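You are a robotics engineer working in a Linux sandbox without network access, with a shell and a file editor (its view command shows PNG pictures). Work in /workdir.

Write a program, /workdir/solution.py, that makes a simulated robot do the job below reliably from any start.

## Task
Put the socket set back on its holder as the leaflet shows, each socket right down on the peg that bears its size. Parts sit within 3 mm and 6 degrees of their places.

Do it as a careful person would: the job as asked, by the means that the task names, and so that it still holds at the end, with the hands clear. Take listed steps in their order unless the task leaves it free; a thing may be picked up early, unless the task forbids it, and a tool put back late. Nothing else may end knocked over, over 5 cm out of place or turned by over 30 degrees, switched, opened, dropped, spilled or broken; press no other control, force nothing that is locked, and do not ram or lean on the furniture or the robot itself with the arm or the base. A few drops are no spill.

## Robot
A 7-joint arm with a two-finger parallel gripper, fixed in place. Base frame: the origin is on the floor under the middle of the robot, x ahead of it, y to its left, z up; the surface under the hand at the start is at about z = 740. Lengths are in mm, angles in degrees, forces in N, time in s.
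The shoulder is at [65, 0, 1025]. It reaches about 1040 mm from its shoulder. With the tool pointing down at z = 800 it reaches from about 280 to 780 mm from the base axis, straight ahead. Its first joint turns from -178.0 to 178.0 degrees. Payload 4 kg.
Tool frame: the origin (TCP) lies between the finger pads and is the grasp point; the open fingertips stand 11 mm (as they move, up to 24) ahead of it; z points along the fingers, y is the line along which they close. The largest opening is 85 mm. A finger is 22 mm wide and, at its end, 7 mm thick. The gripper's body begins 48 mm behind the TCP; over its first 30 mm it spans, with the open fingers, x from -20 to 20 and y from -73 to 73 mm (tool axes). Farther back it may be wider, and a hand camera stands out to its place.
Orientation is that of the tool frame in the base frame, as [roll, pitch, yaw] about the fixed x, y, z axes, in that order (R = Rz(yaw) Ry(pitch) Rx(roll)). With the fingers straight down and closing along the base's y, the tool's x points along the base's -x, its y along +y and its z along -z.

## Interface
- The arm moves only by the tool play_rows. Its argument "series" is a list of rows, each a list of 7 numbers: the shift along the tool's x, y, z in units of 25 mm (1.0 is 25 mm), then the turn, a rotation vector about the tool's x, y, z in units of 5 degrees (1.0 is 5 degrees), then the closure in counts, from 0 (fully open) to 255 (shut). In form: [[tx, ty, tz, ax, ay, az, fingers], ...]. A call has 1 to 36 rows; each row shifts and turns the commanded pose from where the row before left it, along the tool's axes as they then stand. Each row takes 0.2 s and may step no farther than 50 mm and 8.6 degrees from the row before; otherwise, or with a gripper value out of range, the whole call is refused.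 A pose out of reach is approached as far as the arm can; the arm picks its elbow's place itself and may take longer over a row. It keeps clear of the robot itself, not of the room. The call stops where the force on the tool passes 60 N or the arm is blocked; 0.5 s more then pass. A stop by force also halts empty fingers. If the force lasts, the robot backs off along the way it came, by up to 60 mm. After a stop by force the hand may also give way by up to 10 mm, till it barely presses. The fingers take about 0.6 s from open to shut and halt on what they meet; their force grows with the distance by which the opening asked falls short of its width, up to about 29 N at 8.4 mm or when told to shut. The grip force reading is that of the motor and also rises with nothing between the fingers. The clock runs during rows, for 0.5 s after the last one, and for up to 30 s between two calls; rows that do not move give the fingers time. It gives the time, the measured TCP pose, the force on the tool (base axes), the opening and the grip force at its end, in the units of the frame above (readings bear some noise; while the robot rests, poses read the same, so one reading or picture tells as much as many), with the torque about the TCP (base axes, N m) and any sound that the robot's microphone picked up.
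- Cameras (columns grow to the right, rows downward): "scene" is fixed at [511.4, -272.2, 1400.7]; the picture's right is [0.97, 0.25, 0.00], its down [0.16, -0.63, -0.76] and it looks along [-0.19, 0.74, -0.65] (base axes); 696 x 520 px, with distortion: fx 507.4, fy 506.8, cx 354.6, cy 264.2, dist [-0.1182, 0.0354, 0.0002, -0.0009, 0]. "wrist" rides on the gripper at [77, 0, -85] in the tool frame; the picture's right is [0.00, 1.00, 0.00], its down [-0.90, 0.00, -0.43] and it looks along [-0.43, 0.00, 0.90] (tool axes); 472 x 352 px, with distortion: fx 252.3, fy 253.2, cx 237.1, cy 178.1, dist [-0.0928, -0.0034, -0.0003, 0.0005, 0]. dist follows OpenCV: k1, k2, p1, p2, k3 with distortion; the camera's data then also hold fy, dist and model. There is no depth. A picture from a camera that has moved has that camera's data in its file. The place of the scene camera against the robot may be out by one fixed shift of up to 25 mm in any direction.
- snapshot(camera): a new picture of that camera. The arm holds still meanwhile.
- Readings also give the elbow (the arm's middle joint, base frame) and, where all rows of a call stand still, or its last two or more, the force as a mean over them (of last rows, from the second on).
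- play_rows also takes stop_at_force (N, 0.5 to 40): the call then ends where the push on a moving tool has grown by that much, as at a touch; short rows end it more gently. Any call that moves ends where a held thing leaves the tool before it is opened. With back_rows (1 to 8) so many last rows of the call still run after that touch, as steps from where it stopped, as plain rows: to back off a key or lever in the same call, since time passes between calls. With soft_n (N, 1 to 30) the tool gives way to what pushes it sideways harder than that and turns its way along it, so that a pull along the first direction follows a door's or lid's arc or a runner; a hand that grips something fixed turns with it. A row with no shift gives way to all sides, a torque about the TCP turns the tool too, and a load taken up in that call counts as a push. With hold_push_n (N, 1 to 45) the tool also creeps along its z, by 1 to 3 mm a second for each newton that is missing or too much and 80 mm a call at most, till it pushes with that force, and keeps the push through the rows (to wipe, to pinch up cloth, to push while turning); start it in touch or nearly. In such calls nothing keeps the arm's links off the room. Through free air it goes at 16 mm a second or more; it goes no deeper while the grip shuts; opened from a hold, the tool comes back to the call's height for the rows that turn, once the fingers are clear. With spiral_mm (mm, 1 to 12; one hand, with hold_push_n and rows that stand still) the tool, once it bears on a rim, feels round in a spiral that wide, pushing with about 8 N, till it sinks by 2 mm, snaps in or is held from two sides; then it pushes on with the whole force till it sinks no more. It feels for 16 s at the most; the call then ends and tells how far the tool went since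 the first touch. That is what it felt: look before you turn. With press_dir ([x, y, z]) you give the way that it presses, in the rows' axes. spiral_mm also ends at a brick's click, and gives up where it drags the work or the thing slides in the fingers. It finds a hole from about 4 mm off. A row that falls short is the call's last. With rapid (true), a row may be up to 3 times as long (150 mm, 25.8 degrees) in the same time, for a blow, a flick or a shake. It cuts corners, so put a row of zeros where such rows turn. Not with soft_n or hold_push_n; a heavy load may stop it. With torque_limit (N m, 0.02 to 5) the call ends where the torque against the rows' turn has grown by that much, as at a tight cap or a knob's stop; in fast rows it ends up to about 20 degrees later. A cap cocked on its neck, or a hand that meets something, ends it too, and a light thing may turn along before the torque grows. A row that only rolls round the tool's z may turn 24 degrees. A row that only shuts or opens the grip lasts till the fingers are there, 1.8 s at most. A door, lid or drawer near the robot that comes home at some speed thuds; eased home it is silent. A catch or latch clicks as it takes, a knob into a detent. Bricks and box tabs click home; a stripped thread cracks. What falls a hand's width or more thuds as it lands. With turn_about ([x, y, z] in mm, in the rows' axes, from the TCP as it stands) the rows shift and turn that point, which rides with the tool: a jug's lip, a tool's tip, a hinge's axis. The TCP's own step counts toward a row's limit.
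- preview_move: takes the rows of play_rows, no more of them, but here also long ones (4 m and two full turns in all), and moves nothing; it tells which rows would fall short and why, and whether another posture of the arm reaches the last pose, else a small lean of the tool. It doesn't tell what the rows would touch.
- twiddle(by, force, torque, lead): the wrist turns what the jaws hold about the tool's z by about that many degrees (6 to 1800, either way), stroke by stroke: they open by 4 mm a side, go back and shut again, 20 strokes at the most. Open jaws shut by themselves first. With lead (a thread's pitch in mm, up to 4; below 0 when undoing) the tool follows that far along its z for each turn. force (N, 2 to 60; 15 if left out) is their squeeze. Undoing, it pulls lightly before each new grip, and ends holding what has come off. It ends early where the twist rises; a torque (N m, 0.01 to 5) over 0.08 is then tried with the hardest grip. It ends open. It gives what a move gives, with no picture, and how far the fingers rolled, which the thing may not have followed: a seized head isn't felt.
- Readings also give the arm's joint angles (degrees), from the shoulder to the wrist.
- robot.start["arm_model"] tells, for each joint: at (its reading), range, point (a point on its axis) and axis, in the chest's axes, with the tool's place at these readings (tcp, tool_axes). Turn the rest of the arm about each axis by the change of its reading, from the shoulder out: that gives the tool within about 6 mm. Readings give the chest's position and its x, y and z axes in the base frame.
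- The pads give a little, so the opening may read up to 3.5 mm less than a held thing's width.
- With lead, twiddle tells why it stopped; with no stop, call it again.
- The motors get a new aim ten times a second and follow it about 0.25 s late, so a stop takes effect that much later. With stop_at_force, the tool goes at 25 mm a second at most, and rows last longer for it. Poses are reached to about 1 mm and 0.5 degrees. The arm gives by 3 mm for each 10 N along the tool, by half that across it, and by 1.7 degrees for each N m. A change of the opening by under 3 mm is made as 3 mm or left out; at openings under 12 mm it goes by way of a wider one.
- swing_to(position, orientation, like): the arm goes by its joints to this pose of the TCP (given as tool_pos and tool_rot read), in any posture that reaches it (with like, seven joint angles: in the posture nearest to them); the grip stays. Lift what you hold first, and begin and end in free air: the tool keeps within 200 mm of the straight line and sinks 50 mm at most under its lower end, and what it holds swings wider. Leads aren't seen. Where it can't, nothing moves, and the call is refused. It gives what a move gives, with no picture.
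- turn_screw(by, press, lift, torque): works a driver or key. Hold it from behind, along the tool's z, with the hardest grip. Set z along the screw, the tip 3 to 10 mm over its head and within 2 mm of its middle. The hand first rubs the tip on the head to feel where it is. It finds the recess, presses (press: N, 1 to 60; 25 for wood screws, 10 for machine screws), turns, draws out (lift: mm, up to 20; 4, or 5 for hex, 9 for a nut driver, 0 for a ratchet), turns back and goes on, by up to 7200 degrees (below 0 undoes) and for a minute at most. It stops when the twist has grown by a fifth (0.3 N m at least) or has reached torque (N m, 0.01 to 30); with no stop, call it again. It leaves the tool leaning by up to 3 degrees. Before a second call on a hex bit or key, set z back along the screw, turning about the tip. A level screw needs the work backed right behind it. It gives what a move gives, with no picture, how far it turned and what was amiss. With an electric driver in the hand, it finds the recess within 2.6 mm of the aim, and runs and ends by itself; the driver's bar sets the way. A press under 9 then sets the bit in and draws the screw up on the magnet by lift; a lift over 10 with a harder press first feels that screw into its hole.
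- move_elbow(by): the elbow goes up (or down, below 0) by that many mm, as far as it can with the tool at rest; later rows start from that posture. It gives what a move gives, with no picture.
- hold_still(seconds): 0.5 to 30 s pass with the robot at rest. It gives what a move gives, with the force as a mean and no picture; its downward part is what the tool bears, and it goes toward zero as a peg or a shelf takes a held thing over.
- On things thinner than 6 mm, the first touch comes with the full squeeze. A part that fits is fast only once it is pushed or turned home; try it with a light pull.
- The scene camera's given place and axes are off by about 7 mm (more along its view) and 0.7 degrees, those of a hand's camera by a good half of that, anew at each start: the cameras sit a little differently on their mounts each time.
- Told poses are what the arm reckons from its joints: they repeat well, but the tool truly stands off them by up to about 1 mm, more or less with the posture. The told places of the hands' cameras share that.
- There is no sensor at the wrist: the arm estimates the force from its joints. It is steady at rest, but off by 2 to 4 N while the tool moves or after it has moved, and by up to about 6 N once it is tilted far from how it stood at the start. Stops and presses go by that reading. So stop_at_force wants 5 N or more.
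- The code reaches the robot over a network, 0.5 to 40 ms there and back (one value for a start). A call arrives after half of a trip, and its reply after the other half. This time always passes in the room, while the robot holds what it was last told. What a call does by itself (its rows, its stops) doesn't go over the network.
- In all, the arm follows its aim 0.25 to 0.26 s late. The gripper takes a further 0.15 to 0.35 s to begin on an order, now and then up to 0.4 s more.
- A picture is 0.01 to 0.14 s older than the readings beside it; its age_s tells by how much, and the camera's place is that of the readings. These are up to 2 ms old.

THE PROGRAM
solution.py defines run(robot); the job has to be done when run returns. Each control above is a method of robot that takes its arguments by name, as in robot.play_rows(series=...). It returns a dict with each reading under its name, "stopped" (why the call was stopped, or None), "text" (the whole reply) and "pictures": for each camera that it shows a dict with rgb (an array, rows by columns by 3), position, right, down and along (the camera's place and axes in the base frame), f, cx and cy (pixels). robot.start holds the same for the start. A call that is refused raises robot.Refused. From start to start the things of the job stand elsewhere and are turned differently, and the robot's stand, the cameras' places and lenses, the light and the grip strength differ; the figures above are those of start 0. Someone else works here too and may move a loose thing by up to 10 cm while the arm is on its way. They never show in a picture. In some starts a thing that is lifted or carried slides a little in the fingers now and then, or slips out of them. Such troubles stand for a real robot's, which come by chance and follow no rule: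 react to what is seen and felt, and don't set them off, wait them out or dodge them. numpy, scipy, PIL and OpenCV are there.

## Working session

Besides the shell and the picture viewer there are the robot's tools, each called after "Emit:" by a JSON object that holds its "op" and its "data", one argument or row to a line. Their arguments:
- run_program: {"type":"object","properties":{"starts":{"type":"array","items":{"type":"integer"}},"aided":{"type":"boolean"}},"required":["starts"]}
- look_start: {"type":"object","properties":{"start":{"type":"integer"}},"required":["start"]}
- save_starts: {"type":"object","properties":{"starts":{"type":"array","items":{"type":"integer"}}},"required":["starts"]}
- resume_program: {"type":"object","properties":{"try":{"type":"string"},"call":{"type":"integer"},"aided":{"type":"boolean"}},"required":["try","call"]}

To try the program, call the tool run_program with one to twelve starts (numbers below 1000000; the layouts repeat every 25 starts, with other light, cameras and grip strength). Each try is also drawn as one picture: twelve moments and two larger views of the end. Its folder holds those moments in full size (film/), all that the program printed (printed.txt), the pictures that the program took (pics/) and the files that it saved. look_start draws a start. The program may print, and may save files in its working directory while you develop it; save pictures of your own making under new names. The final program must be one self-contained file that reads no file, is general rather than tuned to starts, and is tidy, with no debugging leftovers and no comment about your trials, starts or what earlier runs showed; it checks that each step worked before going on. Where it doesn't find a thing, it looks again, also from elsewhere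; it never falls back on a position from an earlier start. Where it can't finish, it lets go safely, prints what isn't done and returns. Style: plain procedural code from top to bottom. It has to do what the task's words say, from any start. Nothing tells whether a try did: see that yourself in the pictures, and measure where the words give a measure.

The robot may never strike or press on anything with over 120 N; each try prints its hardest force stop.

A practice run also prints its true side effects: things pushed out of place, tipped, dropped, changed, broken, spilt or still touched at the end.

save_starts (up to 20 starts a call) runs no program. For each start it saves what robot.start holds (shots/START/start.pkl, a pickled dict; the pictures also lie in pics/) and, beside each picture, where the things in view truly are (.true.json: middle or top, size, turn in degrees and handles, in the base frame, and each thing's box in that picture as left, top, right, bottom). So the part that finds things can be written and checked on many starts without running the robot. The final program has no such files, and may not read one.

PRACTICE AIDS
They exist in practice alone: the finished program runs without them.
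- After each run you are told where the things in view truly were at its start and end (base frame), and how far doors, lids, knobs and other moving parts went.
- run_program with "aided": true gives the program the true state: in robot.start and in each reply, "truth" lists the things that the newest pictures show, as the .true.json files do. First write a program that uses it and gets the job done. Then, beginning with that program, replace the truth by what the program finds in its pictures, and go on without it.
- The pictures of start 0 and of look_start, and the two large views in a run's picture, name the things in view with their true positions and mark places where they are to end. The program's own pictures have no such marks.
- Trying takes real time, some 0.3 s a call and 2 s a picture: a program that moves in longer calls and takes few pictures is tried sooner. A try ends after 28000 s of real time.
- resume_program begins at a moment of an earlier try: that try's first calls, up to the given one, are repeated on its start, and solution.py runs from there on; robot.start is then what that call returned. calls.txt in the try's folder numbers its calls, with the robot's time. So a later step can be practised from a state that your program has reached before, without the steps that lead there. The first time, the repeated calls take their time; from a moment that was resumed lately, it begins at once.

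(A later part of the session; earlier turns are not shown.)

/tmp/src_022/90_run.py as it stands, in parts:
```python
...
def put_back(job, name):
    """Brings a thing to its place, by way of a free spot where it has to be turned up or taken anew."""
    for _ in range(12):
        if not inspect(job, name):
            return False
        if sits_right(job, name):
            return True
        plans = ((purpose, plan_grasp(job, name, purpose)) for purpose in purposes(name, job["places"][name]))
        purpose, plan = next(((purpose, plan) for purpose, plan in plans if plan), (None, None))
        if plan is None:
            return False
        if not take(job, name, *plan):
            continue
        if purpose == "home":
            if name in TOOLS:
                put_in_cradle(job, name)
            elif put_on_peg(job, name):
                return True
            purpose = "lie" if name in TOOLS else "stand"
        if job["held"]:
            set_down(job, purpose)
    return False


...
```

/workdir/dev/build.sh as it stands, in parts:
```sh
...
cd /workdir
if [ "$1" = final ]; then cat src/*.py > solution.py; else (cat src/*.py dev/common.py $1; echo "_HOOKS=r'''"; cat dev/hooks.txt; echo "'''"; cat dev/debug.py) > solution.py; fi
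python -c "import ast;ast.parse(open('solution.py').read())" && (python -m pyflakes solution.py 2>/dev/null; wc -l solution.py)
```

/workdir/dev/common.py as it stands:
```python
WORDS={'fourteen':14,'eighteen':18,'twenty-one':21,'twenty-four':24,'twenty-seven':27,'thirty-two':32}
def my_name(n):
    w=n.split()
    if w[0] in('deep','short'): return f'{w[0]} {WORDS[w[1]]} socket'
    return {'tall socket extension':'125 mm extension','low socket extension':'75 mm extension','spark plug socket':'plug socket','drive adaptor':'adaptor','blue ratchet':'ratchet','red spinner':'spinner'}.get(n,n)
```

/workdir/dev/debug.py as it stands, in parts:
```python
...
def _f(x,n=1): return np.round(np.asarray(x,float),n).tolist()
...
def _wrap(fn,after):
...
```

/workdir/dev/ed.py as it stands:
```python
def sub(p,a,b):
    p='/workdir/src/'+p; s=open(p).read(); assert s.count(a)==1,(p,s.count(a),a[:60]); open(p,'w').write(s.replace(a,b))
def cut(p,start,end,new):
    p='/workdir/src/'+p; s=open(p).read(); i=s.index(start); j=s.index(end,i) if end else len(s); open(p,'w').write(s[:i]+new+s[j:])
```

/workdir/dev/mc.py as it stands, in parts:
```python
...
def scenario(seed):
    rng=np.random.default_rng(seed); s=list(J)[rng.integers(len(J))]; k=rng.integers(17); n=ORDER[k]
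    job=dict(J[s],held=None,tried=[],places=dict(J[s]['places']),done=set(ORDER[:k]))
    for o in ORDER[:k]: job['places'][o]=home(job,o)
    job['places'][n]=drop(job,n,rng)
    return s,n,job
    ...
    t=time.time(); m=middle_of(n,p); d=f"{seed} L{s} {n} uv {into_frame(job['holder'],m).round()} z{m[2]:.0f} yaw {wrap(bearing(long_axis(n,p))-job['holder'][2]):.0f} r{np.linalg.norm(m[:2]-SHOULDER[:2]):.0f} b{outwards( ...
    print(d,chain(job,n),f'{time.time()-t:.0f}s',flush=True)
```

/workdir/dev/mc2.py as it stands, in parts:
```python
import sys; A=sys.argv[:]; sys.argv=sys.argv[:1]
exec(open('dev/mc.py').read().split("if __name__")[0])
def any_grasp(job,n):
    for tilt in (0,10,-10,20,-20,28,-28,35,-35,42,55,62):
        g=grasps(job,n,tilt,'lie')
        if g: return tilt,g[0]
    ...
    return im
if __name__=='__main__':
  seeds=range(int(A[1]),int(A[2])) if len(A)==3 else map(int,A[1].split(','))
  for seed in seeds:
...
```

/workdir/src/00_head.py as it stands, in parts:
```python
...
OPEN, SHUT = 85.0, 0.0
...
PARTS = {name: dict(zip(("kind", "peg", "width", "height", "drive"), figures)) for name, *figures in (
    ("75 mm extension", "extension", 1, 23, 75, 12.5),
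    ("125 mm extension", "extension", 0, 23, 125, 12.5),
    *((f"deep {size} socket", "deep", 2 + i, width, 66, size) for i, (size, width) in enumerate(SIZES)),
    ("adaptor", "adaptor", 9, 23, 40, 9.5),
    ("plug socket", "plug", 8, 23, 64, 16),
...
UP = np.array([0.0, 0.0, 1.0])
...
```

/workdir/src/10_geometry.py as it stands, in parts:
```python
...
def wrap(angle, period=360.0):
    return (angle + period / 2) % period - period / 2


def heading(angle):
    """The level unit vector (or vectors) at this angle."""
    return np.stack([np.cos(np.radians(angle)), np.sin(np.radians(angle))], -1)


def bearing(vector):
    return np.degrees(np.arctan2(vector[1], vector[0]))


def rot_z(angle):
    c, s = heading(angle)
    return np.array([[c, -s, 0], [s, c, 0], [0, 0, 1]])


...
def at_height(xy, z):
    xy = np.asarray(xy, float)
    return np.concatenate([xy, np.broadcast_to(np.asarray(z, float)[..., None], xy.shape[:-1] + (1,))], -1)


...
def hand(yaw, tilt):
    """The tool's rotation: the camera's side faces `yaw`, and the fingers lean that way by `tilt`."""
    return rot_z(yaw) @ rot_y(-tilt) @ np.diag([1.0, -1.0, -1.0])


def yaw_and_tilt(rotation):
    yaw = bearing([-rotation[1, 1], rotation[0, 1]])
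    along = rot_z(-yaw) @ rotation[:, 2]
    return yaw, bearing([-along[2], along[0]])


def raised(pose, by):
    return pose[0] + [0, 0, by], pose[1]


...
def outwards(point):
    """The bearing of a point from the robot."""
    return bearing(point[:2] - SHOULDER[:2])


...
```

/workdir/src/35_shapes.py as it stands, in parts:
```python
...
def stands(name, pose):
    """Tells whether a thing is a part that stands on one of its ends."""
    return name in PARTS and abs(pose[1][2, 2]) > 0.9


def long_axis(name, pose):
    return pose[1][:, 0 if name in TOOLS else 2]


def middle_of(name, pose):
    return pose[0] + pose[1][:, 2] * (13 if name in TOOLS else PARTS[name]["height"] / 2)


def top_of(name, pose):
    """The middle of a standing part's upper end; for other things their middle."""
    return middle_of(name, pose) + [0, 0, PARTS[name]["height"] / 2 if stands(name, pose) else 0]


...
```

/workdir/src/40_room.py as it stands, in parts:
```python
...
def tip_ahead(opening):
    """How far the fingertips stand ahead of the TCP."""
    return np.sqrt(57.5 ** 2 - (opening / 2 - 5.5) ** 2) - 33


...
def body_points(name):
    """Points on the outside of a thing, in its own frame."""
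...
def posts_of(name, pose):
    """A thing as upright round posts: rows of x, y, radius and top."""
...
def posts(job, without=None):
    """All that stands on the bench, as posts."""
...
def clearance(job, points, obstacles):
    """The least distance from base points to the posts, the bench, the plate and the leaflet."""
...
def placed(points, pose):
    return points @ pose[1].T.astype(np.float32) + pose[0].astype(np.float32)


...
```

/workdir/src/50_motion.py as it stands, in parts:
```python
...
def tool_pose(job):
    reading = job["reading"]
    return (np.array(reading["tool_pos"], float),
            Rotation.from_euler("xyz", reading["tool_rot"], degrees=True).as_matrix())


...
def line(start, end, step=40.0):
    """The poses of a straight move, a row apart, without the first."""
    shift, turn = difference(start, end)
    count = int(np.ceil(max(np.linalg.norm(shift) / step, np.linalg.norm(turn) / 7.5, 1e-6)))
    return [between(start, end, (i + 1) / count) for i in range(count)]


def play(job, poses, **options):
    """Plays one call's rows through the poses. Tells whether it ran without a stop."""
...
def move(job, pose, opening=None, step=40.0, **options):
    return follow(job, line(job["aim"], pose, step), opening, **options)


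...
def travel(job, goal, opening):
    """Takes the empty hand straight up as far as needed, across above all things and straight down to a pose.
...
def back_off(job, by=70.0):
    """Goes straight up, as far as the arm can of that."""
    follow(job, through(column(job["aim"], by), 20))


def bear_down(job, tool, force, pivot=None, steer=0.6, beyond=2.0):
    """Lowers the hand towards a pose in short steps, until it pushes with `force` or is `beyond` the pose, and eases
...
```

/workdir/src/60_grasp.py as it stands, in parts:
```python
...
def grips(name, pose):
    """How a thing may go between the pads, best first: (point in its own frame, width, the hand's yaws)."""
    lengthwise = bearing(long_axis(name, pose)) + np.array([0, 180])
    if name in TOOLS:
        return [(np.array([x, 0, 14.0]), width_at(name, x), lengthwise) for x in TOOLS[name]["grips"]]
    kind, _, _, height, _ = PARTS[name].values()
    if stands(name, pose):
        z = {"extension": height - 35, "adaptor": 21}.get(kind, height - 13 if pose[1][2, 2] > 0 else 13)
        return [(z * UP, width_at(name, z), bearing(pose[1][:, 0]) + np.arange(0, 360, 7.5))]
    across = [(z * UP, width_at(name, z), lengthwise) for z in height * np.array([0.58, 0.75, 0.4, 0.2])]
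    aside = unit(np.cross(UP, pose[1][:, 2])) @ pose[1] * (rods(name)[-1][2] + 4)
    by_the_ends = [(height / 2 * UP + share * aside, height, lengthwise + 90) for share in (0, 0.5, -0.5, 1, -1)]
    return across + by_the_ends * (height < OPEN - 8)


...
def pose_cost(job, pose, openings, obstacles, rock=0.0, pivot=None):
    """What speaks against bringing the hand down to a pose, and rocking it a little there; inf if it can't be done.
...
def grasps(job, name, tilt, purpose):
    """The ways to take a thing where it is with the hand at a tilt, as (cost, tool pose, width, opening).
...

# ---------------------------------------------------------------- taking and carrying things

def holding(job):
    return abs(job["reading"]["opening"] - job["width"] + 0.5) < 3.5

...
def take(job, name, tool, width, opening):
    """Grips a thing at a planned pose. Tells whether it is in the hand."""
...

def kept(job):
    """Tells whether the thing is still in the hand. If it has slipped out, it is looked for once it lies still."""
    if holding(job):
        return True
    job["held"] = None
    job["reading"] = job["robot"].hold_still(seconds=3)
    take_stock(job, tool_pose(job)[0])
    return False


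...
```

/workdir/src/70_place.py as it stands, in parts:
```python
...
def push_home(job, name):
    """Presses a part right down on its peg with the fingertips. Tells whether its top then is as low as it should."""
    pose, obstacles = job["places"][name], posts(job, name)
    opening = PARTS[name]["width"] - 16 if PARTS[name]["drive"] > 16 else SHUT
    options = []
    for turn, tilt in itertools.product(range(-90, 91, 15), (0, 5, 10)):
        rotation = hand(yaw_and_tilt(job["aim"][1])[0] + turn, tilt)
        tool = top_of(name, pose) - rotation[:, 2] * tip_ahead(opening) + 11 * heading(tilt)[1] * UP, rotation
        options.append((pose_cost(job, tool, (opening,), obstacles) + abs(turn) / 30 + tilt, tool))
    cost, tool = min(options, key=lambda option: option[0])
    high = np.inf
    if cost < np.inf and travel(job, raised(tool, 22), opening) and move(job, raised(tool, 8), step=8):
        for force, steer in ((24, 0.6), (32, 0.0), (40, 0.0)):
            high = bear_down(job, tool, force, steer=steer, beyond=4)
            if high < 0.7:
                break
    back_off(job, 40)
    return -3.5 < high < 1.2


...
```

View /tmp/v.png

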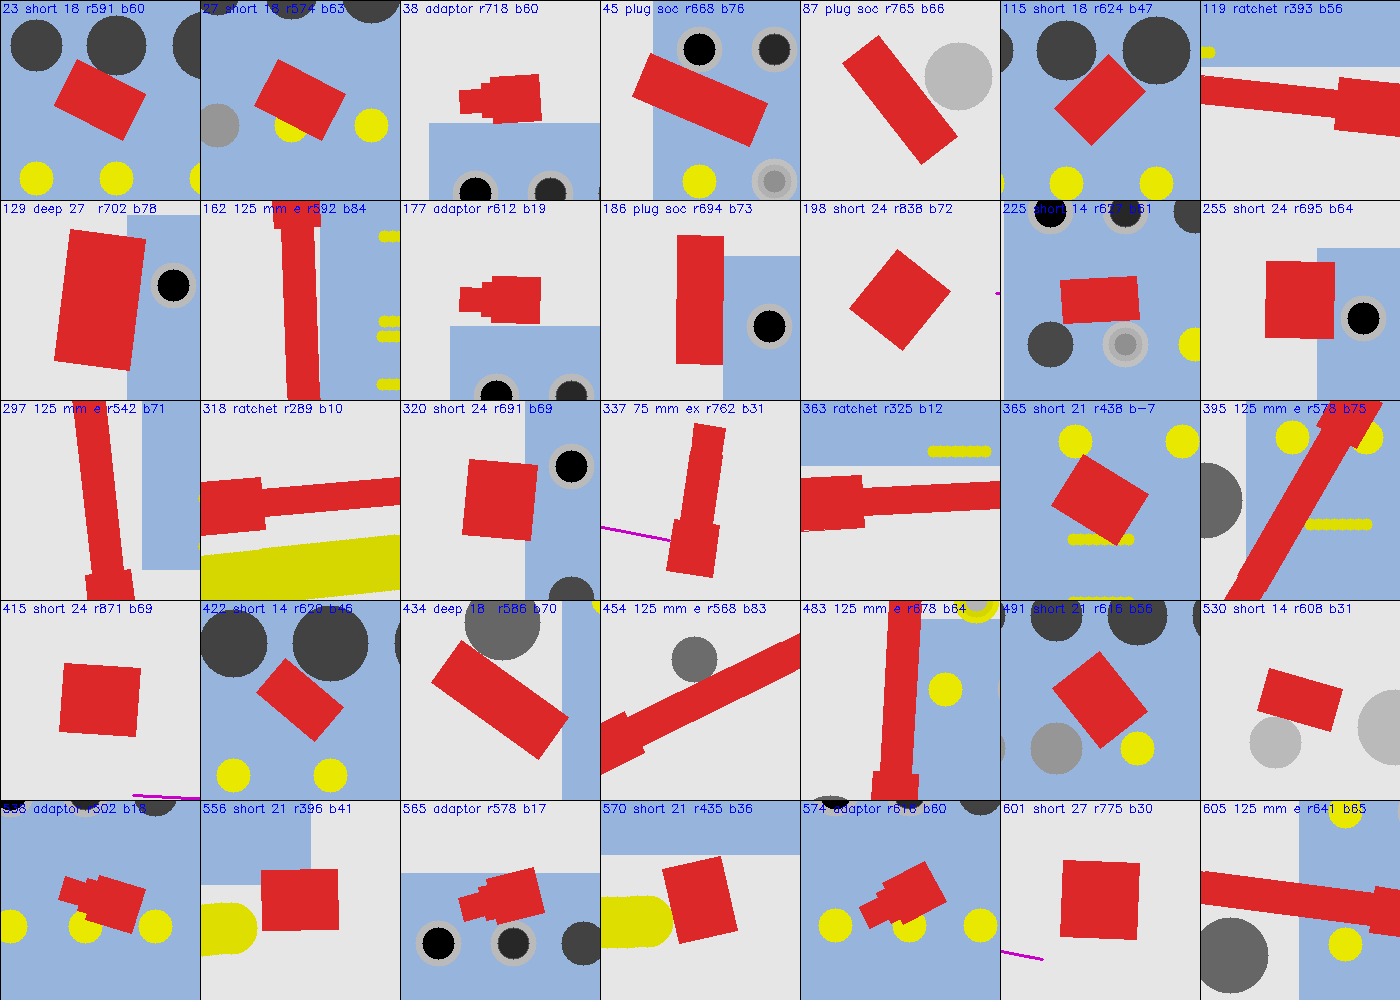

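```bash
cd /workdir && python - <<'E'
exec(open('dev/ed.py').read())
sub('60_grasp.py','''

# ---------------------------------------------------------------- taking and carrying things
''','''

def press_pose(job, name, point, opening, stroke=0 * UP):
    """The best pose in which the fingertips bear on a point of a thing and can go on by a stroke, or None."""
    obstacles, options = posts(job, name), []
    for turn, tilt in itertools.product(range(-180, 180, 15), (0, 5, 10, 20, 30)):
        rotation = hand(yaw_and_tilt(job["aim"][1])[0] + turn, tilt)
        tool = point - rotation[:, 2] * tip_ahead(opening) + 11 * heading(tilt)[1] * UP, rotation
        cost = max(pose_cost(job, (tool[0] + share * stroke, rotation), (opening,), obstacles) for share in (0, 1))
        options.append((cost + abs(turn) / 30 + tilt, tool))
    cost, tool = min(options, key=lambda option: option[0])
    return tool if cost < np.inf else None


def shifted_cost(job, name, shift):
    """The cost of the best grasp on a thing once it has slid by a shift; inf if there is none, or if it can't."""
    pose, obstacles = job["places"][name], posts(job, name)
    body = placed(body_points(name), pose)
    body = body[body[:, 2] > body[:, 2].min() + 4]
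    gaps = [clearance(job, body + share * shift, obstacles) for share in np.linspace(0, 1, 7)]
    if min(gaps) < min(gaps[0], 1) - 1:
        return np.inf
    then = dict(job, places={**job["places"], name: (pose[0] + shift, pose[1])})
    return min((option[0] for tilt in (0, 20, -20, 35, -35) for option in grasps(then, name, tilt, "stand")),
               default=np.inf)


def plan_nudge(job, name):
    """The tool pose and the stroke with which a fingertip draws a hemmed-in thing towards where it can be taken.

    A round thing rolls under the finger and goes half as far, so strokes across it are kept short.
    """
    pose = job["places"][name]
    x, y, _, top = min(posts_of(name, pose), key=lambda post: np.hypot(*(post[:2] - middle_of(name, pose)[:2])) - post[3] / 9)
    along = rot_z(bearing(long_axis(name, pose)))
    for far in (8, 16, 28, 45):
        shifts = at_height(far * heading(np.arange(0, 360, 45)), 0)
        costs = [shifted_cost(job, name, along @ shift) for shift in shifts]
        for shift in shifts[np.argsort(costs)[:np.isfinite(costs).sum()]]:
            rolled = shift * [0, name != "ratchet" and not stands(name, pose), 0]
            share = min(1.3, 8 / max(abs(rolled[1]), 1))
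            stroke = along @ (shift + rolled) * share
            for back in (0.5, 0.2):
                tool = press_pose(job, name, [x, y, top] - along @ rolled * share * back, SHUT, stroke)
                if tool is not None:
                    return tool, stroke
    return None


# ---------------------------------------------------------------- taking and carrying things
''')
sub('60_grasp.py','''def kept(job):''','''def nudge(job, name):
    """Draws a thing a little way out from among others with a fingertip. Tells whether there was a way to try."""
    plan = plan_nudge(job, name)
    if plan is None:
        return False
    tool, stroke = plan
    if travel(job, raised(tool, 30), SHUT) and move(job, raised(tool, 6), step=5, stop_at_force=8):
        if bear_down(job, tool, 5, beyond=9) > -8:
            start = job["aim"]
            play(job, [start] * 3 + line(start, (start[0] + stroke, start[1]), 2.5), hold_push_n=7)
            job["aim"] = tool_pose(job)
            job["places"][name] = job["places"][name][0] + stroke / 2, job["places"][name][1]
    back_off(job, 45)
    return True


def kept(job):''')
cut('70_place.py','''    pose, obstacles = job["places"][name], posts(job, name)
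    opening''','''    high = np.inf''','''    opening = PARTS[name]["width"] - 16 if PARTS[name]["drive"] > 16 else SHUT
    tool = press_pose(job, name, top_of(name, job["places"][name]), opening)
''')
sub('70_place.py','if cost < np.inf and travel','if tool is not None and travel')
sub('90_run.py','''        if plan is None:
            return False
        if not take(job, name, *plan):
            continue
''','''        if plan is None and not nudge(job, name):
            return False
        if plan is None or not take(job, name, *plan):
            continue
''')
sub('90_run.py','for _ in range(12):','for _ in range(16):')
sub('60_grasp.py','height * np.array([0.58, 0.75, 0.4, 0.2])]','height * np.array([0.58, 0.75, 0.4, 0.2, 1, 0])]')
s=open('dev/hooks.txt').read()
s+='''_wrap('plan_nudge',lambda j,a,k,r:f"NUDGE {a[0]} "+('NONE' if r is None else f"stroke {_f(r[1])} yaw,tilt {_f(yaw_and_tilt(r[0][1]),0)}"))
'''
open('dev/hooks.txt','w').write(s)
E
cat > /tmp/n.py <<'E'
import sys; A=sys.argv[:]; sys.argv=sys.argv[:1]
exec(open('dev/mc2.py').read().split("if __name__=='__main__':\n  seeds=range(int(A")[0].replace('A=sys.argv[:]; ',''))
for seed in map(int,A[1].split(',')):
    s,n,job=scenario(seed); job['aim']=(np.zeros(3),hand(outwards(job['places'][n][0]),0)); out=[]; t=time.time()
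    for k in range(6):
        if any_grasp(job,n): out.append('OK'); break
        p=plan_nudge(job,n)
        if p is None: out.append('NONE'); break
        pose=job['places'][n]; ax=at_height(heading(bearing(long_axis(n,pose))),0); st=p[1]; sh=st if n=='ratchet' else (st+(st@ax)*ax)/2
        out.append(f"{np.linalg.norm(sh):.0f}@{wrap(bearing(sh)-job['holder'][2]):.0f}/t{yaw_and_tilt(p[0][1])[1]:.0f}"); job['places'][n]=pose[0]+sh,pose[1]
    print(seed,n,*out,f'{time.time()-t:.0f}s',flush=True)
E
export OMP_NUM_THREADS=1 OPENBLAS_NUM_THREADS=1; a=$(grep NONE /tmp/mc0.txt | cut -d' ' -f1 | paste -sd,); b=$(grep NONE /tmp/mc1.txt | cut -d' ' -f1 | paste -sd,); (timeout 560 python /tmp/n.py $a > /tmp/n0.txt 2>&1 &); timeout 560 python /tmp/n.py $b > /tmp/n1.txt 2>&1; cat /tmp/n?.txt
```

```text
23 short 18 socket 10@-27/t10 OK 33s
27 short 18 socket OK 8s
38 adaptor 36@3/t0 OK 18s
45 plug socket 10@157/t20 OK 20s
87 plug socket 10@128/t20 OK 5s
115 short 18 socket 8@-45/t30 OK 21s
119 ratchet 10@-96/t0 OK 13s
129 deep 27 socket 10@-142/t0 OK 15s
162 125 mm extension 10@-88/t0 OK 9s
177 adaptor 8@89/t5 8@89/t0 OK 37s
186 plug socket 21@89/t0 OK 18s
198 short 24 socket 10@-129/t30 OK 3s
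225 short 14 socket 11@48/t20 36@3/t0 OK 89s
255 short 24 socket 8@180/t0 OK 21s
297 125 mm extension 10@141/t0 OK 9s
415 short 24 socket NONE 4s
422 short 14 socket 8@-130/t20 11@-85/t10 OK 57s
434 deep 18 socket 10@-171/t10 OK 22s
454 125 mm extension OK 0s
483 125 mm extension OK 0s
491 short 21 socket 10@-52/t0 OK 28s
530 short 14 socket NONE 20s
538 adaptor 8@73/t0 OK 30s
556 short 21 socket OK 0s
565 adaptor 10@149/t30 OK 14s
570 short 21 socket 10@-77/t0 OK 10s
574 adaptor 10@-18/t0 OK 34s
601 short 27 socket NONE 4s
605 125 mm extension 10@173/t0 OK 13s
649 short 18 socket NONE 26s
681 adaptor OK 9s
687 deep 14 socket 8@-66/t0 OK 24s
698 short 18 socket OK 1s
722 adaptor OK 3s
742 short 21 socket OK 1s
771 adaptor 8@35/t5 8@35/t5 OK 12s
789 125 mm extension 10@-87/t0 OK 9s
```

```bash
cd /workdir && ls -la . src dev && wc -l src/*.py && cat dev/build.sh && cat dev/hooks.txt
```

```text
.:
total 128
drwxr-xr-x  9 agent agent  4096 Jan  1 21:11 .
drwxr-xr-x 22 root  root   4096 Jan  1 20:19 ..
drwxr-xr-x  2 agent agent  4096 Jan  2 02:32 cache
drwxr-xr-x  2 agent agent  4096 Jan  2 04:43 dev
drwxr-xr-x  2 agent agent  4096 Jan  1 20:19 pics
drwxr-xr-x 59 agent agent  4096 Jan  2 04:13 runs
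drwxr-xr-x 27 agent agent  4096 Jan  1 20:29 shots
-rw-r--r--  1 agent agent 91041 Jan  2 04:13 solution.py
drwxr-xr-x  2 agent agent  4096 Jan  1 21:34 src
drwxr-xr-x  3 agent agent  4096 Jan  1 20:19 start0

dev:
total 88
drwxr-xr-x 2 agent agent 4096 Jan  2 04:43 .
drwxr-xr-x 9 agent agent 4096 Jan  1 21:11 ..
-rw-r--r-- 1 agent agent 1522 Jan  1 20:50 H.pkl
-rw-r--r-- 1 agent agent 1952 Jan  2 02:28 bench_find.py
-rwxr-xr-x 1 agent agent  284 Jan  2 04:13 brief.sh
-rwxr-xr-x 1 agent agent  330 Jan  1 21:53 build.sh
-rw-r--r-- 1 agent agent 2599 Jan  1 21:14 collect.py
-rw-r--r-- 1 agent agent  420 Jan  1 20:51 common.py
-rw-r--r-- 1 agent agent 2563 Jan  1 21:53 debug.py
-rw-r--r-- 1 agent agent  296 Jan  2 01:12 ed.py
-rw-r--r-- 1 agent agent 3249 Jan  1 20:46 fit_holder.py
-rw-r--r-- 1 agent agent 1936 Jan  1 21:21 foc.py
-rw-r--r-- 1 agent agent 1296 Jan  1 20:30 geo.py
-rw-r--r-- 1 agent agent 2561 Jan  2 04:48 hooks.txt
-rw-r--r-- 1 agent agent 1985 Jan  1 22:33 lib.py
-rw-r--r-- 1 agent agent 3387 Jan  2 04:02 mc.py
-rw-r--r-- 1 agent agent 1571 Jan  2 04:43 mc2.py
-rw-r--r-- 1 agent agent 4612 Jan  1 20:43 mv.py
-rw-r--r-- 1 agent agent  402 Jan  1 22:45 resume.py
-rwxr-xr-x 1 agent agent  290 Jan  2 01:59 show.sh
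-rw-r--r-- 1 agent agent 1105 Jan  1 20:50 t_holder.py

src:
total 116
drwxr-xr-x 2 agent agent  4096 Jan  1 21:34 .
drwxr-xr-x 9 agent agent  4096 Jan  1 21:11 ..
-rw-r--r-- 1 agent agent  3843 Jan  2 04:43 00_head.py
-rw-r--r-- 1 agent agent  3878 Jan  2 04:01 10_geometry.py
-rw-r--r-- 1 agent agent  4581 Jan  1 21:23 20_pictures.py
-rw-r--r-- 1 agent agent  5913 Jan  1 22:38 30_holder.py
-rw-r--r-- 1 agent agent  7031 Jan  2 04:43 35_shapes.py
-rw-r--r-- 1 agent agent 15904 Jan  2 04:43 36_find.py
-rw-r--r-- 1 agent agent  4643 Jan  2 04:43 40_room.py
-rw-r--r-- 1 agent agent 12585 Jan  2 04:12 50_motion.py
-rw-r--r-- 1 agent agent 10215 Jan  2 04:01 55_look.py
-rw-r--r-- 1 agent agent 13881 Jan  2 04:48 60_grasp.py
-rw-r--r-- 1 agent agent  3302 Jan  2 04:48 70_place.py
-rw-r--r-- 1 agent agent  2872 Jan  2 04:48 90_run.py
   71 src/00_head.py
  112 src/10_geometry.py
   87 src/20_pictures.py
  111 src/30_holder.py
  150 src/35_shapes.py
  303 src/36_find.py
  104 src/40_room.py
  262 src/50_motion.py
  215 src/55_look.py
  282 src/60_grasp.py
   77 src/70_place.py
   75 src/90_run.py
 1849 total
#!/bin/bash
cd /workdir
if [ "$1" = final ]; then cat src/*.py > solution.py; else (cat src/*.py dev/common.py $1; echo "_HOOKS=r'''"; cat dev/hooks.txt; echo "'''"; cat dev/debug.py) > solution.py; fi
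python -c "import ast;ast.parse(open('solution.py').read())" && (python -m pyflakes solution.py 2>/dev/null; wc -l solution.py)
def _pp(n,p): return f"{_f(middle_of(n,p),0)} axis {bearing(long_axis(n,p)):.0f}/{np.degrees(np.arcsin(long_axis(n,p)[2].clip(-1,1))):.0f}"
_wrap('survey',lambda j,a,k,r:f"{r} holder {_f(j['holder'],2)} mount {_f(j['mount'],2)} missing {[n for n in ORDER if n not in j['places']]}")
def _fm(job,views,fallen):
    miss=[n for n in ORDER if n not in job['places']]; _fm0(job,views,fallen)
    if fallen:
        for n in miss: log('  FIND',n,_pp(n,job['places'][n]) if n in job['places'] else 'NONE','true',_tr(n))
_fm0,find_missing=find_missing,_fm
_wrap('measure',lambda j,a,k,r:f"{a[0]} {len(r[0])} views "+('NONE' if r[1] is None else _pp(a[0],r[1])+' '+_err(a[0],r[1])))
_wrap('measure_lying',lambda j,a,k,r:f"{a[0]} off home {_f(into_frame(j['holder'],r[1][0])-TOOLS[a[0]]['home'])} z {r[1][0][2]:.1f} yaw {wrap(bearing(r[1][1][:,0])-j['holder'][2]):.1f}" if a[0] in TOOLS and r[1] else None)
_wrap('plan_grasp',lambda j,a,k,r:a[1]+' '+('NONE' if r is None else f"tilt {yaw_and_tilt(r[0][1])[1]:.0f} q {_f(posture(r[0])[3:],0)} width {r[1]} open {r[2]} gap {clearance(j,placed(hand_points(round(r[2])),r[0]),posts(j,a[0])):.1f}"))
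_wrap('take',lambda j,a,k,r:f"{r} opening {j['reading']['opening']} q {_f(j['reading']['joint angles'],0)}")
_wrap('seen_in_hand',lambda j,a,k,r:f"{r:.1f} "+_err(j['held'],composed(tool_pose(j),j['grip'])))
_wrap('bear_down',lambda j,a,k,r:f"{a[1]} left {r:.1f} xy {_f((tool_pose(j)[0]-a[0][0])[:2])} tilt {yaw_and_tilt(a[0][1])[1]:.0f} {'held' if j['held'] else 'tips'}")
_wrap('push_home',lambda j,a,k,r:(snapshot(j),f"{a[0]} {r} "+_err(a[0],j['places'][a[0]]))[1])
_wrap('set_down',lambda j,a,k,r:f"{a[0]} q {_f(j['reading']['joint angles'],0)}")
_wrap('put_back',lambda j,a,k,r:f"{a[0]} {r}\n")
_wrap('swing',lambda j,a,k,r:None if r and abs(j['reading']['joint angles']-a[1]).max()<12 else f"SWING {r} like {_f(a[1],0)} q {_f(j['reading']['joint angles'],0)}")
_wrap('travel',lambda j,a,k,r:None if r else f"TRAVEL FAILED goal {_f(posture(a[0]),0)} q {_f(j['reading']['joint angles'],0)}")
_wrap('take_stock',lambda j,a,k,r:'done')
_wrap('check_holder',lambda j,a,k,r:f"not done {[n for n in ORDER if n not in j['done']]}")
_wrap('haul',lambda j,a,k,r:None if r else f"HAUL FAILED goal {_f(posture(a[0]),0)} q {_f(j['reading']['joint angles'],0)}")
_wrap('let_go',lambda j,a,k,r:None if abs(j['reading']['joint angles'][2])<15 else f"TWIST q {_f(j['reading']['joint angles'],0)}")
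_wrap('plan_nudge',lambda j,a,k,r:f"NUDGE {a[0]} "+('NONE' if r is None else f"stroke {_f(r[1])} yaw,tilt {_f(yaw_and_tilt(r[0][1]),0)}"))
```

```bash
cd /workdir && cat src/00_head.py src/10_geometry.py src/20_pictures.py
```

```text
"""Puts the socket set back on its holder, in the order of the leaflet.

Lengths are in mm and angles in degrees. A pose is (position, rotation matrix) of the tool in the base frame.
The dict `job` carries the robot, its last reading and all that has been found so far.
"""
import functools
import itertools

import cv2
import numpy as np
from scipy.ndimage import maximum_filter1d
from scipy.optimize import least_squares, linear_sum_assignment
from scipy.spatial.transform import Rotation

# The arm and the hand.
SHOULDER = np.array([60.0, 0.0, 1025.0])
UPPER_ARM, FOREARM, WRIST_TO_TCP = 421.0, 314.4, 309.5
MAST = np.array([-73.0, 131.0])  # the stand's mast, from the shoulder
MOST_TURN = 88.0  # how far the first joint may turn towards the mast
CAMERA_AT = np.array([77.0, 0.0, -85.0])
CAMERA_LEAN = 25.5
OPEN, SHUT = 85.0, 0.0
CARRY_HEIGHT = 45.0  # the least room under a thing that is carried over the bench

# The holder. Its frame begins at the back left peg; u runs along the rows and v towards the leaflet.
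TABLE, PLATE, PEG_HEIGHT = 740.0, 752.0, 10.5
PLATE_U, PLATE_V = (-23.0, 327.0), (-195.5, 35.0)
PEG_U = (0.0, 37.3, 72.45, 109.45, 149.5, 194.3, 243.0, 296.9)
BACK_ROW, FRONT_ROW = 0.0, -66.4
PEGS = np.array([(u, v) for v in (BACK_ROW, FRONT_ROW) for u in PEG_U])
PEG_CORNERS = np.array([(a * half, b * half, z) for a in (-1, 1) for b in (-1, 1)
                        for half, z in ((6.18, 0.0), (6.18, 7.9), (4.18, 10.4))])
CRADLE_HEIGHT = 14.0
CRADLE_WALLS = np.array([(u, v) for ends, sides in (((9, 37), (-110, -152.5)), ((242, 269.5), (-115.5, -147)),
                                                     ((8, 32), (-160, -184)), ((148, 174), (-156, -188.5)))
                         for u in np.linspace(*ends, 8) for v in sides])

# The leaflet leans back from its lower edge.
LEAFLET_LEAN, LEAFLET_TOP, LEAFLET_WIDTH = 30.0, 1005.0, 420.0

# The stretch of bench that is searched, in the holder's frame, and the height allowed for other things on it.
BENCH_LOW, BENCH_HIGH = np.array([-340.0, -380.0]), np.array([600.0, 240.0])
CLUTTER_HEIGHT = 60.0
GRAIN = 1.25

# The upright parts, in the leaflet's order: kind, peg, diameter, height and the width of the hexagon or square on top.
SQUARE = 12.7
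SIZES = ((14, 22), (18, 26), (21, 30), (24, 34), (27, 38), (32, 44))
PARTS = {name: dict(zip(("kind", "peg", "width", "height", "drive"), figures)) for name, *figures in (
    ("75 mm extension", "extension", 1, 23, 75, 12.5),
    ("125 mm extension", "extension", 0, 23, 125, 12.5),
    *((f"deep {size} socket", "deep", 2 + i, width, 66, size) for i, (size, width) in enumerate(SIZES)),
    ("adaptor", "adaptor", 9, 23, 40, 9.5),
    ("plug socket", "plug", 8, 23, 64, 16),
    *((f"short {size} socket", "short", 10 + i, width, 38, size) for i, (size, width) in enumerate(SIZES)))}

# The two tools lie along their x, handle last: their rods (end, other end, radius), their place on the holder,
# the places where they may be gripped, and the colour channel in which the handle stands out, by how much.
TOOLS = {
    "ratchet": dict(rods=[((-110, 0, 0), (-110, 0, 19), 16.5), ((-93.5, 0, 13), (18.5, 0, 13), 6.7),
                          ((18.5, 0, 13), (121.5, 0, 13), 13), ((121.5, 0, 13), (126.5, 0, 13), 8)],
                    home=(139.6, -131.3), grips=(-12, -24, -36, 0, 33, -50), channel=2, tint=0.36),
    "spinner": dict(rods=[((-79.5, 0, 14.3), (-16.5, 0, 14.3), 7), ((-16.5, 0, 14.3), (75.5, 0, 14.3), 14.3),
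                          ((75.5, 0, 14.3), (80, 0, 14.3), 9)],
                    home=(91.3, -172.0), grips=(5, 20, 35), channel=0, tint=0.4)}
ORDER = [*PARTS, *TOOLS]

# The ways in which a fit may change a pose, and the least match of edges at which a thing counts as found.
SHIFT_X, SHIFT_Y, SHIFT_Z, SPIN = np.eye(7)[[0, 1, 2, 6]]
UP = np.array([0.0, 0.0, 1.0])
FOUND = 0.42


# ---------------------------------------------------------------- geometry

def wrap(angle, period=360.0):
    return (angle + period / 2) % period - period / 2


def heading(angle):
    """The level unit vector (or vectors) at this angle."""
    return np.stack([np.cos(np.radians(angle)), np.sin(np.radians(angle))], -1)


def bearing(vector):
    return np.degrees(np.arctan2(vector[1], vector[0]))


def rot_z(angle):
    c, s = heading(angle)
    return np.array([[c, -s, 0], [s, c, 0], [0, 0, 1]])


def rot_y(angle):
    c, s = heading(angle)
    return np.array([[c, 0, s], [0, 1, 0], [-s, 0, c]])


def at_height(xy, z):
    xy = np.asarray(xy, float)
    return np.concatenate([xy, np.broadcast_to(np.asarray(z, float)[..., None], xy.shape[:-1] + (1,))], -1)


def from_frame(frame, points):
    """Base x, y of points given in a level frame (x, y, yaw)."""
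    return np.asarray(points, float) @ rot_z(frame[2])[:2, :2].T + frame[:2]


def into_frame(frame, points):
    return (np.asarray(points, float)[..., :2] - frame[:2]) @ rot_z(frame[2])[:2, :2]


def hand(yaw, tilt):
    """The tool's rotation: the camera's side faces `yaw`, and the fingers lean that way by `tilt`."""
    return rot_z(yaw) @ rot_y(-tilt) @ np.diag([1.0, -1.0, -1.0])


def yaw_and_tilt(rotation):
    yaw = bearing([-rotation[1, 1], rotation[0, 1]])
    along = rot_z(-yaw) @ rotation[:, 2]
    return yaw, bearing([-along[2], along[0]])


def raised(pose, by):
    return pose[0] + [0, 0, by], pose[1]


def composed(outer, inner):
    return outer[0] + outer[1] @ inner[0], outer[1] @ inner[1]


def inverse(pose):
    return -pose[1].T @ pose[0], pose[1].T


def turned(pose, pivot, angle):
    """The pose, turned about the vertical through a point."""
    return pivot + rot_z(angle) @ (pose[0] - pivot), rot_z(angle) @ pose[1]


def outwards(point):
    """The bearing of a point from the robot."""
    return bearing(point[:2] - SHOULDER[:2])


def wrist_of(pose):
    """The place of the wrist, from the shoulder."""
    return pose[0] - WRIST_TO_TCP * pose[1][:, 2] - SHOULDER


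def posture(pose):
    """The joint angles that reach a pose with the elbow up, but aside where the mast is in its way."""
    wrist = wrist_of(pose)
    turn = min(bearing(wrist), MOST_TURN)
    ahead = wrist[:2] @ heading(turn)
    share = (wrist @ wrist + UPPER_ARM ** 2 - FOREARM ** 2) / (2 * UPPER_ARM * np.hypot(ahead, wrist[2]))
    lean = bearing([wrist[2], ahead]) - np.degrees(np.arccos(np.clip(share, -1, 1)))
    upper_arm = rot_z(turn) @ rot_y(lean)
    x, y, z = wrist @ upper_arm - UPPER_ARM * UP
    twist, bend = -bearing([max(x, 1e-3), y]), bearing([z, np.hypot(x, y)])
    rest = (upper_arm @ rot_z(-twist) @ rot_y(bend)).T @ pose[1] @ rot_z(180)
    roll, nod = -bearing(rest[:2, 2]), np.degrees(np.arccos(np.clip(rest[2, 2], -1, 1)))
    if abs(roll) > 115 or nod < 6:
        roll = wrap(roll, 180)
    rest = rot_z(roll) @ rest
    return np.array([turn, lean, twist, bend, roll, bearing(rest[[2, 0], 2]), -bearing(rest[1, 1::-1])])


def pose_of(joints):
    """The pose that joint angles give."""
    upper_arm = rot_z(joints[0]) @ rot_y(joints[1])
    forearm = upper_arm @ rot_z(-joints[2]) @ rot_y(joints[3])
    tool = forearm @ rot_z(-joints[4]) @ rot_y(joints[5]) @ rot_z(180 - joints[6])
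    return SHOULDER + UPPER_ARM * upper_arm[:, 2] + FOREARM * forearm[:, 2] + WRIST_TO_TCP * tool[:, 2], tool


def joint_room(pose):
    """Degrees to spare at the joint that is nearest to the end of its working range."""
    joints = posture(pose)
    elbow = UPPER_ARM * heading(joints[1])[1] * heading(joints[0])
    to_mast = np.linalg.norm(np.linspace(elbow, wrist_of(pose)[:2], 8) - MAST, axis=1).min()
    return min(joints[1] - 2, 55 - abs(joints[2]), joints[3] - 14, 142 - joints[3], 113 - joints[5], joints[5] + 80,
               165 - abs(joints[6]), to_mast - 85)


# ---------------------------------------------------------------- pictures

def prepared(picture):
    """A picture with its camera's axes as a matrix and its pixels as floats."""
    return dict(picture, position=np.asarray(picture["position"], float), pixels=picture["rgb"].astype(np.float32),
                axes=np.array([picture["right"], picture["down"], picture["along"]], float))


def corrected(view, mount):
    """The view of a camera that is off its told place by `mount`: a shift and a turn in its own axes."""
    return dict(view, position=view["position"] + mount[:3] @ view["axes"],
                axes=Rotation.from_rotvec(mount[3:], degrees=True).as_matrix() @ view["axes"])


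def project(view, points):
    """Pixel places of base points; points far outside the field of view land far outside the picture."""
    local = (np.asarray(points) - view["position"]) @ view["axes"].T
    depth = np.maximum(local[..., 2], 1e-3)
    x, y = np.clip(local[..., 0] / depth, -9, 9), np.clip(local[..., 1] / depth, -9, 9)
    k1, k2, p1, p2, k3 = view["dist"]
    r2 = np.minimum(x * x + y * y, 2.2)
    gain = 1 + r2 * (k1 + r2 * (k2 + r2 * k3))
    return np.stack([view["f"] * (x * gain + 2 * p1 * x * y + p2 * (r2 + 2 * x * x)) + view["cx"],
                     view["fy"] * (y * gain + 2 * p2 * x * y + p1 * (r2 + 2 * y * y)) + view["cy"]], -1)


def sight_lines(view, pixels):
    lens = np.array([[view["f"], 0, view["cx"]], [0, view["fy"], view["cy"]], [0, 0, 1]])
    flat = cv2.undistortPointsIter(np.asarray(pixels, float).reshape(-1, 1, 2), lens, np.asarray(view["dist"], float),
                                   None, None, (cv2.TERM_CRITERIA_COUNT, 30, 0)).reshape(-1, 2)
    lines = at_height(flat, 1.0) @ view["axes"]
    return lines / np.linalg.norm(lines, axis=1, keepdims=True)


def on_level(view, pixels, z):
    """Base x, y where the sight lines through pixels meet the level z."""
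    lines = sight_lines(view, pixels)
    return view["position"][:2] + lines[:, :2] * ((z - view["position"][2]) / np.minimum(lines[:, 2:], -1e-3))


def pick(image, pixels, outside=np.nan):
    """The values of an image at pixel places."""
    flat = pixels.astype(np.float32).reshape(-1, 2)
    rows = np.resize(flat, (-(-len(flat) // 1024), 1024, 2))
    values = cv2.remap(image, rows, None, cv2.INTER_LINEAR, borderValue=(outside,) * 4)
    return values.reshape((-1,) + image.shape[2:])[:len(flat)].reshape(pixels.shape[:-1] + image.shape[2:])


def sample(view, image, points, outside=np.nan):
    """The values of an image that belongs to the view, at base points."""
    return pick(image, project(view, points), outside)


def edge_map(tones, reach, floor):
    """The edges of a colour image, each pixel as a vector at twice its edge's angle and about 1 long where sharp."""
    across, down = (np.nan_to_num(cv2.Sobel(tones, -1, *order, scale=1 / 8)) for order in ((1, 0), (0, 1)))
    xx, yy, xy = (cv2.transform(product, np.full((1, 3), 1 / 3))
                  for product in (across * across, down * down, across * down))
    return np.dstack([xx - yy, 2 * xy]) / (cv2.GaussianBlur(xx + yy, (0, 0), reach) + floor ** 2)[..., None]


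def with_edges(view, opening):
    """Adds tones (on a log scale) and edges to a view of the hand's camera; both are NaN where the fingers are."""
    camera = dict(view, position=CAMERA_AT, axes=np.array([[0, 1, 0], [-1, 0, 0], [0, 0, 1]]) @ rot_y(CAMERA_LEAN))
    points = hand_points(round(opening))
    fingers = np.zeros(view["pixels"].shape[:2], np.uint8)
    for point in points[(points[:, 2] > -60) & (points[:, 0] < 30)]:
        cv2.circle(fingers, tuple(project(camera, point).astype(int).tolist()), 7 if point[2] > -25 else 16, 1, -1)
    tones = np.log(cv2.GaussianBlur(view["pixels"], (0, 0), 0.5) + 15)
    edges = edge_map(tones, 1.8, 0.03)
    tones[fingers > 0] = edges[fingers > 0] = np.nan
    return dict(view, tones=tones, edges=edges)


def warmth(view, blur=0.6):
    """Red against blue, from -1 to 1: high on yellow and red things, low on blue ones."""
    smooth = cv2.GaussianBlur(view["pixels"], (0, 0), blur)
    return (smooth[..., 0] - smooth[..., 2]) / (smooth[..., 0] + smooth[..., 2] + 10)


def blobs(image, level, zoom=3):
    """Middles and areas, in pixels, of the patches where an image passes a level."""
    mask = cv2.resize(image, None, fx=zoom, fy=zoom, interpolation=cv2.INTER_LINEAR) > level
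    _, _, stats, middles = cv2.connectedComponentsWithStats(mask.astype(np.uint8))
    return (middles[1:] + 0.5) / zoom - 0.5, stats[1:, cv2.CC_STAT_AREA] / zoom ** 2
```

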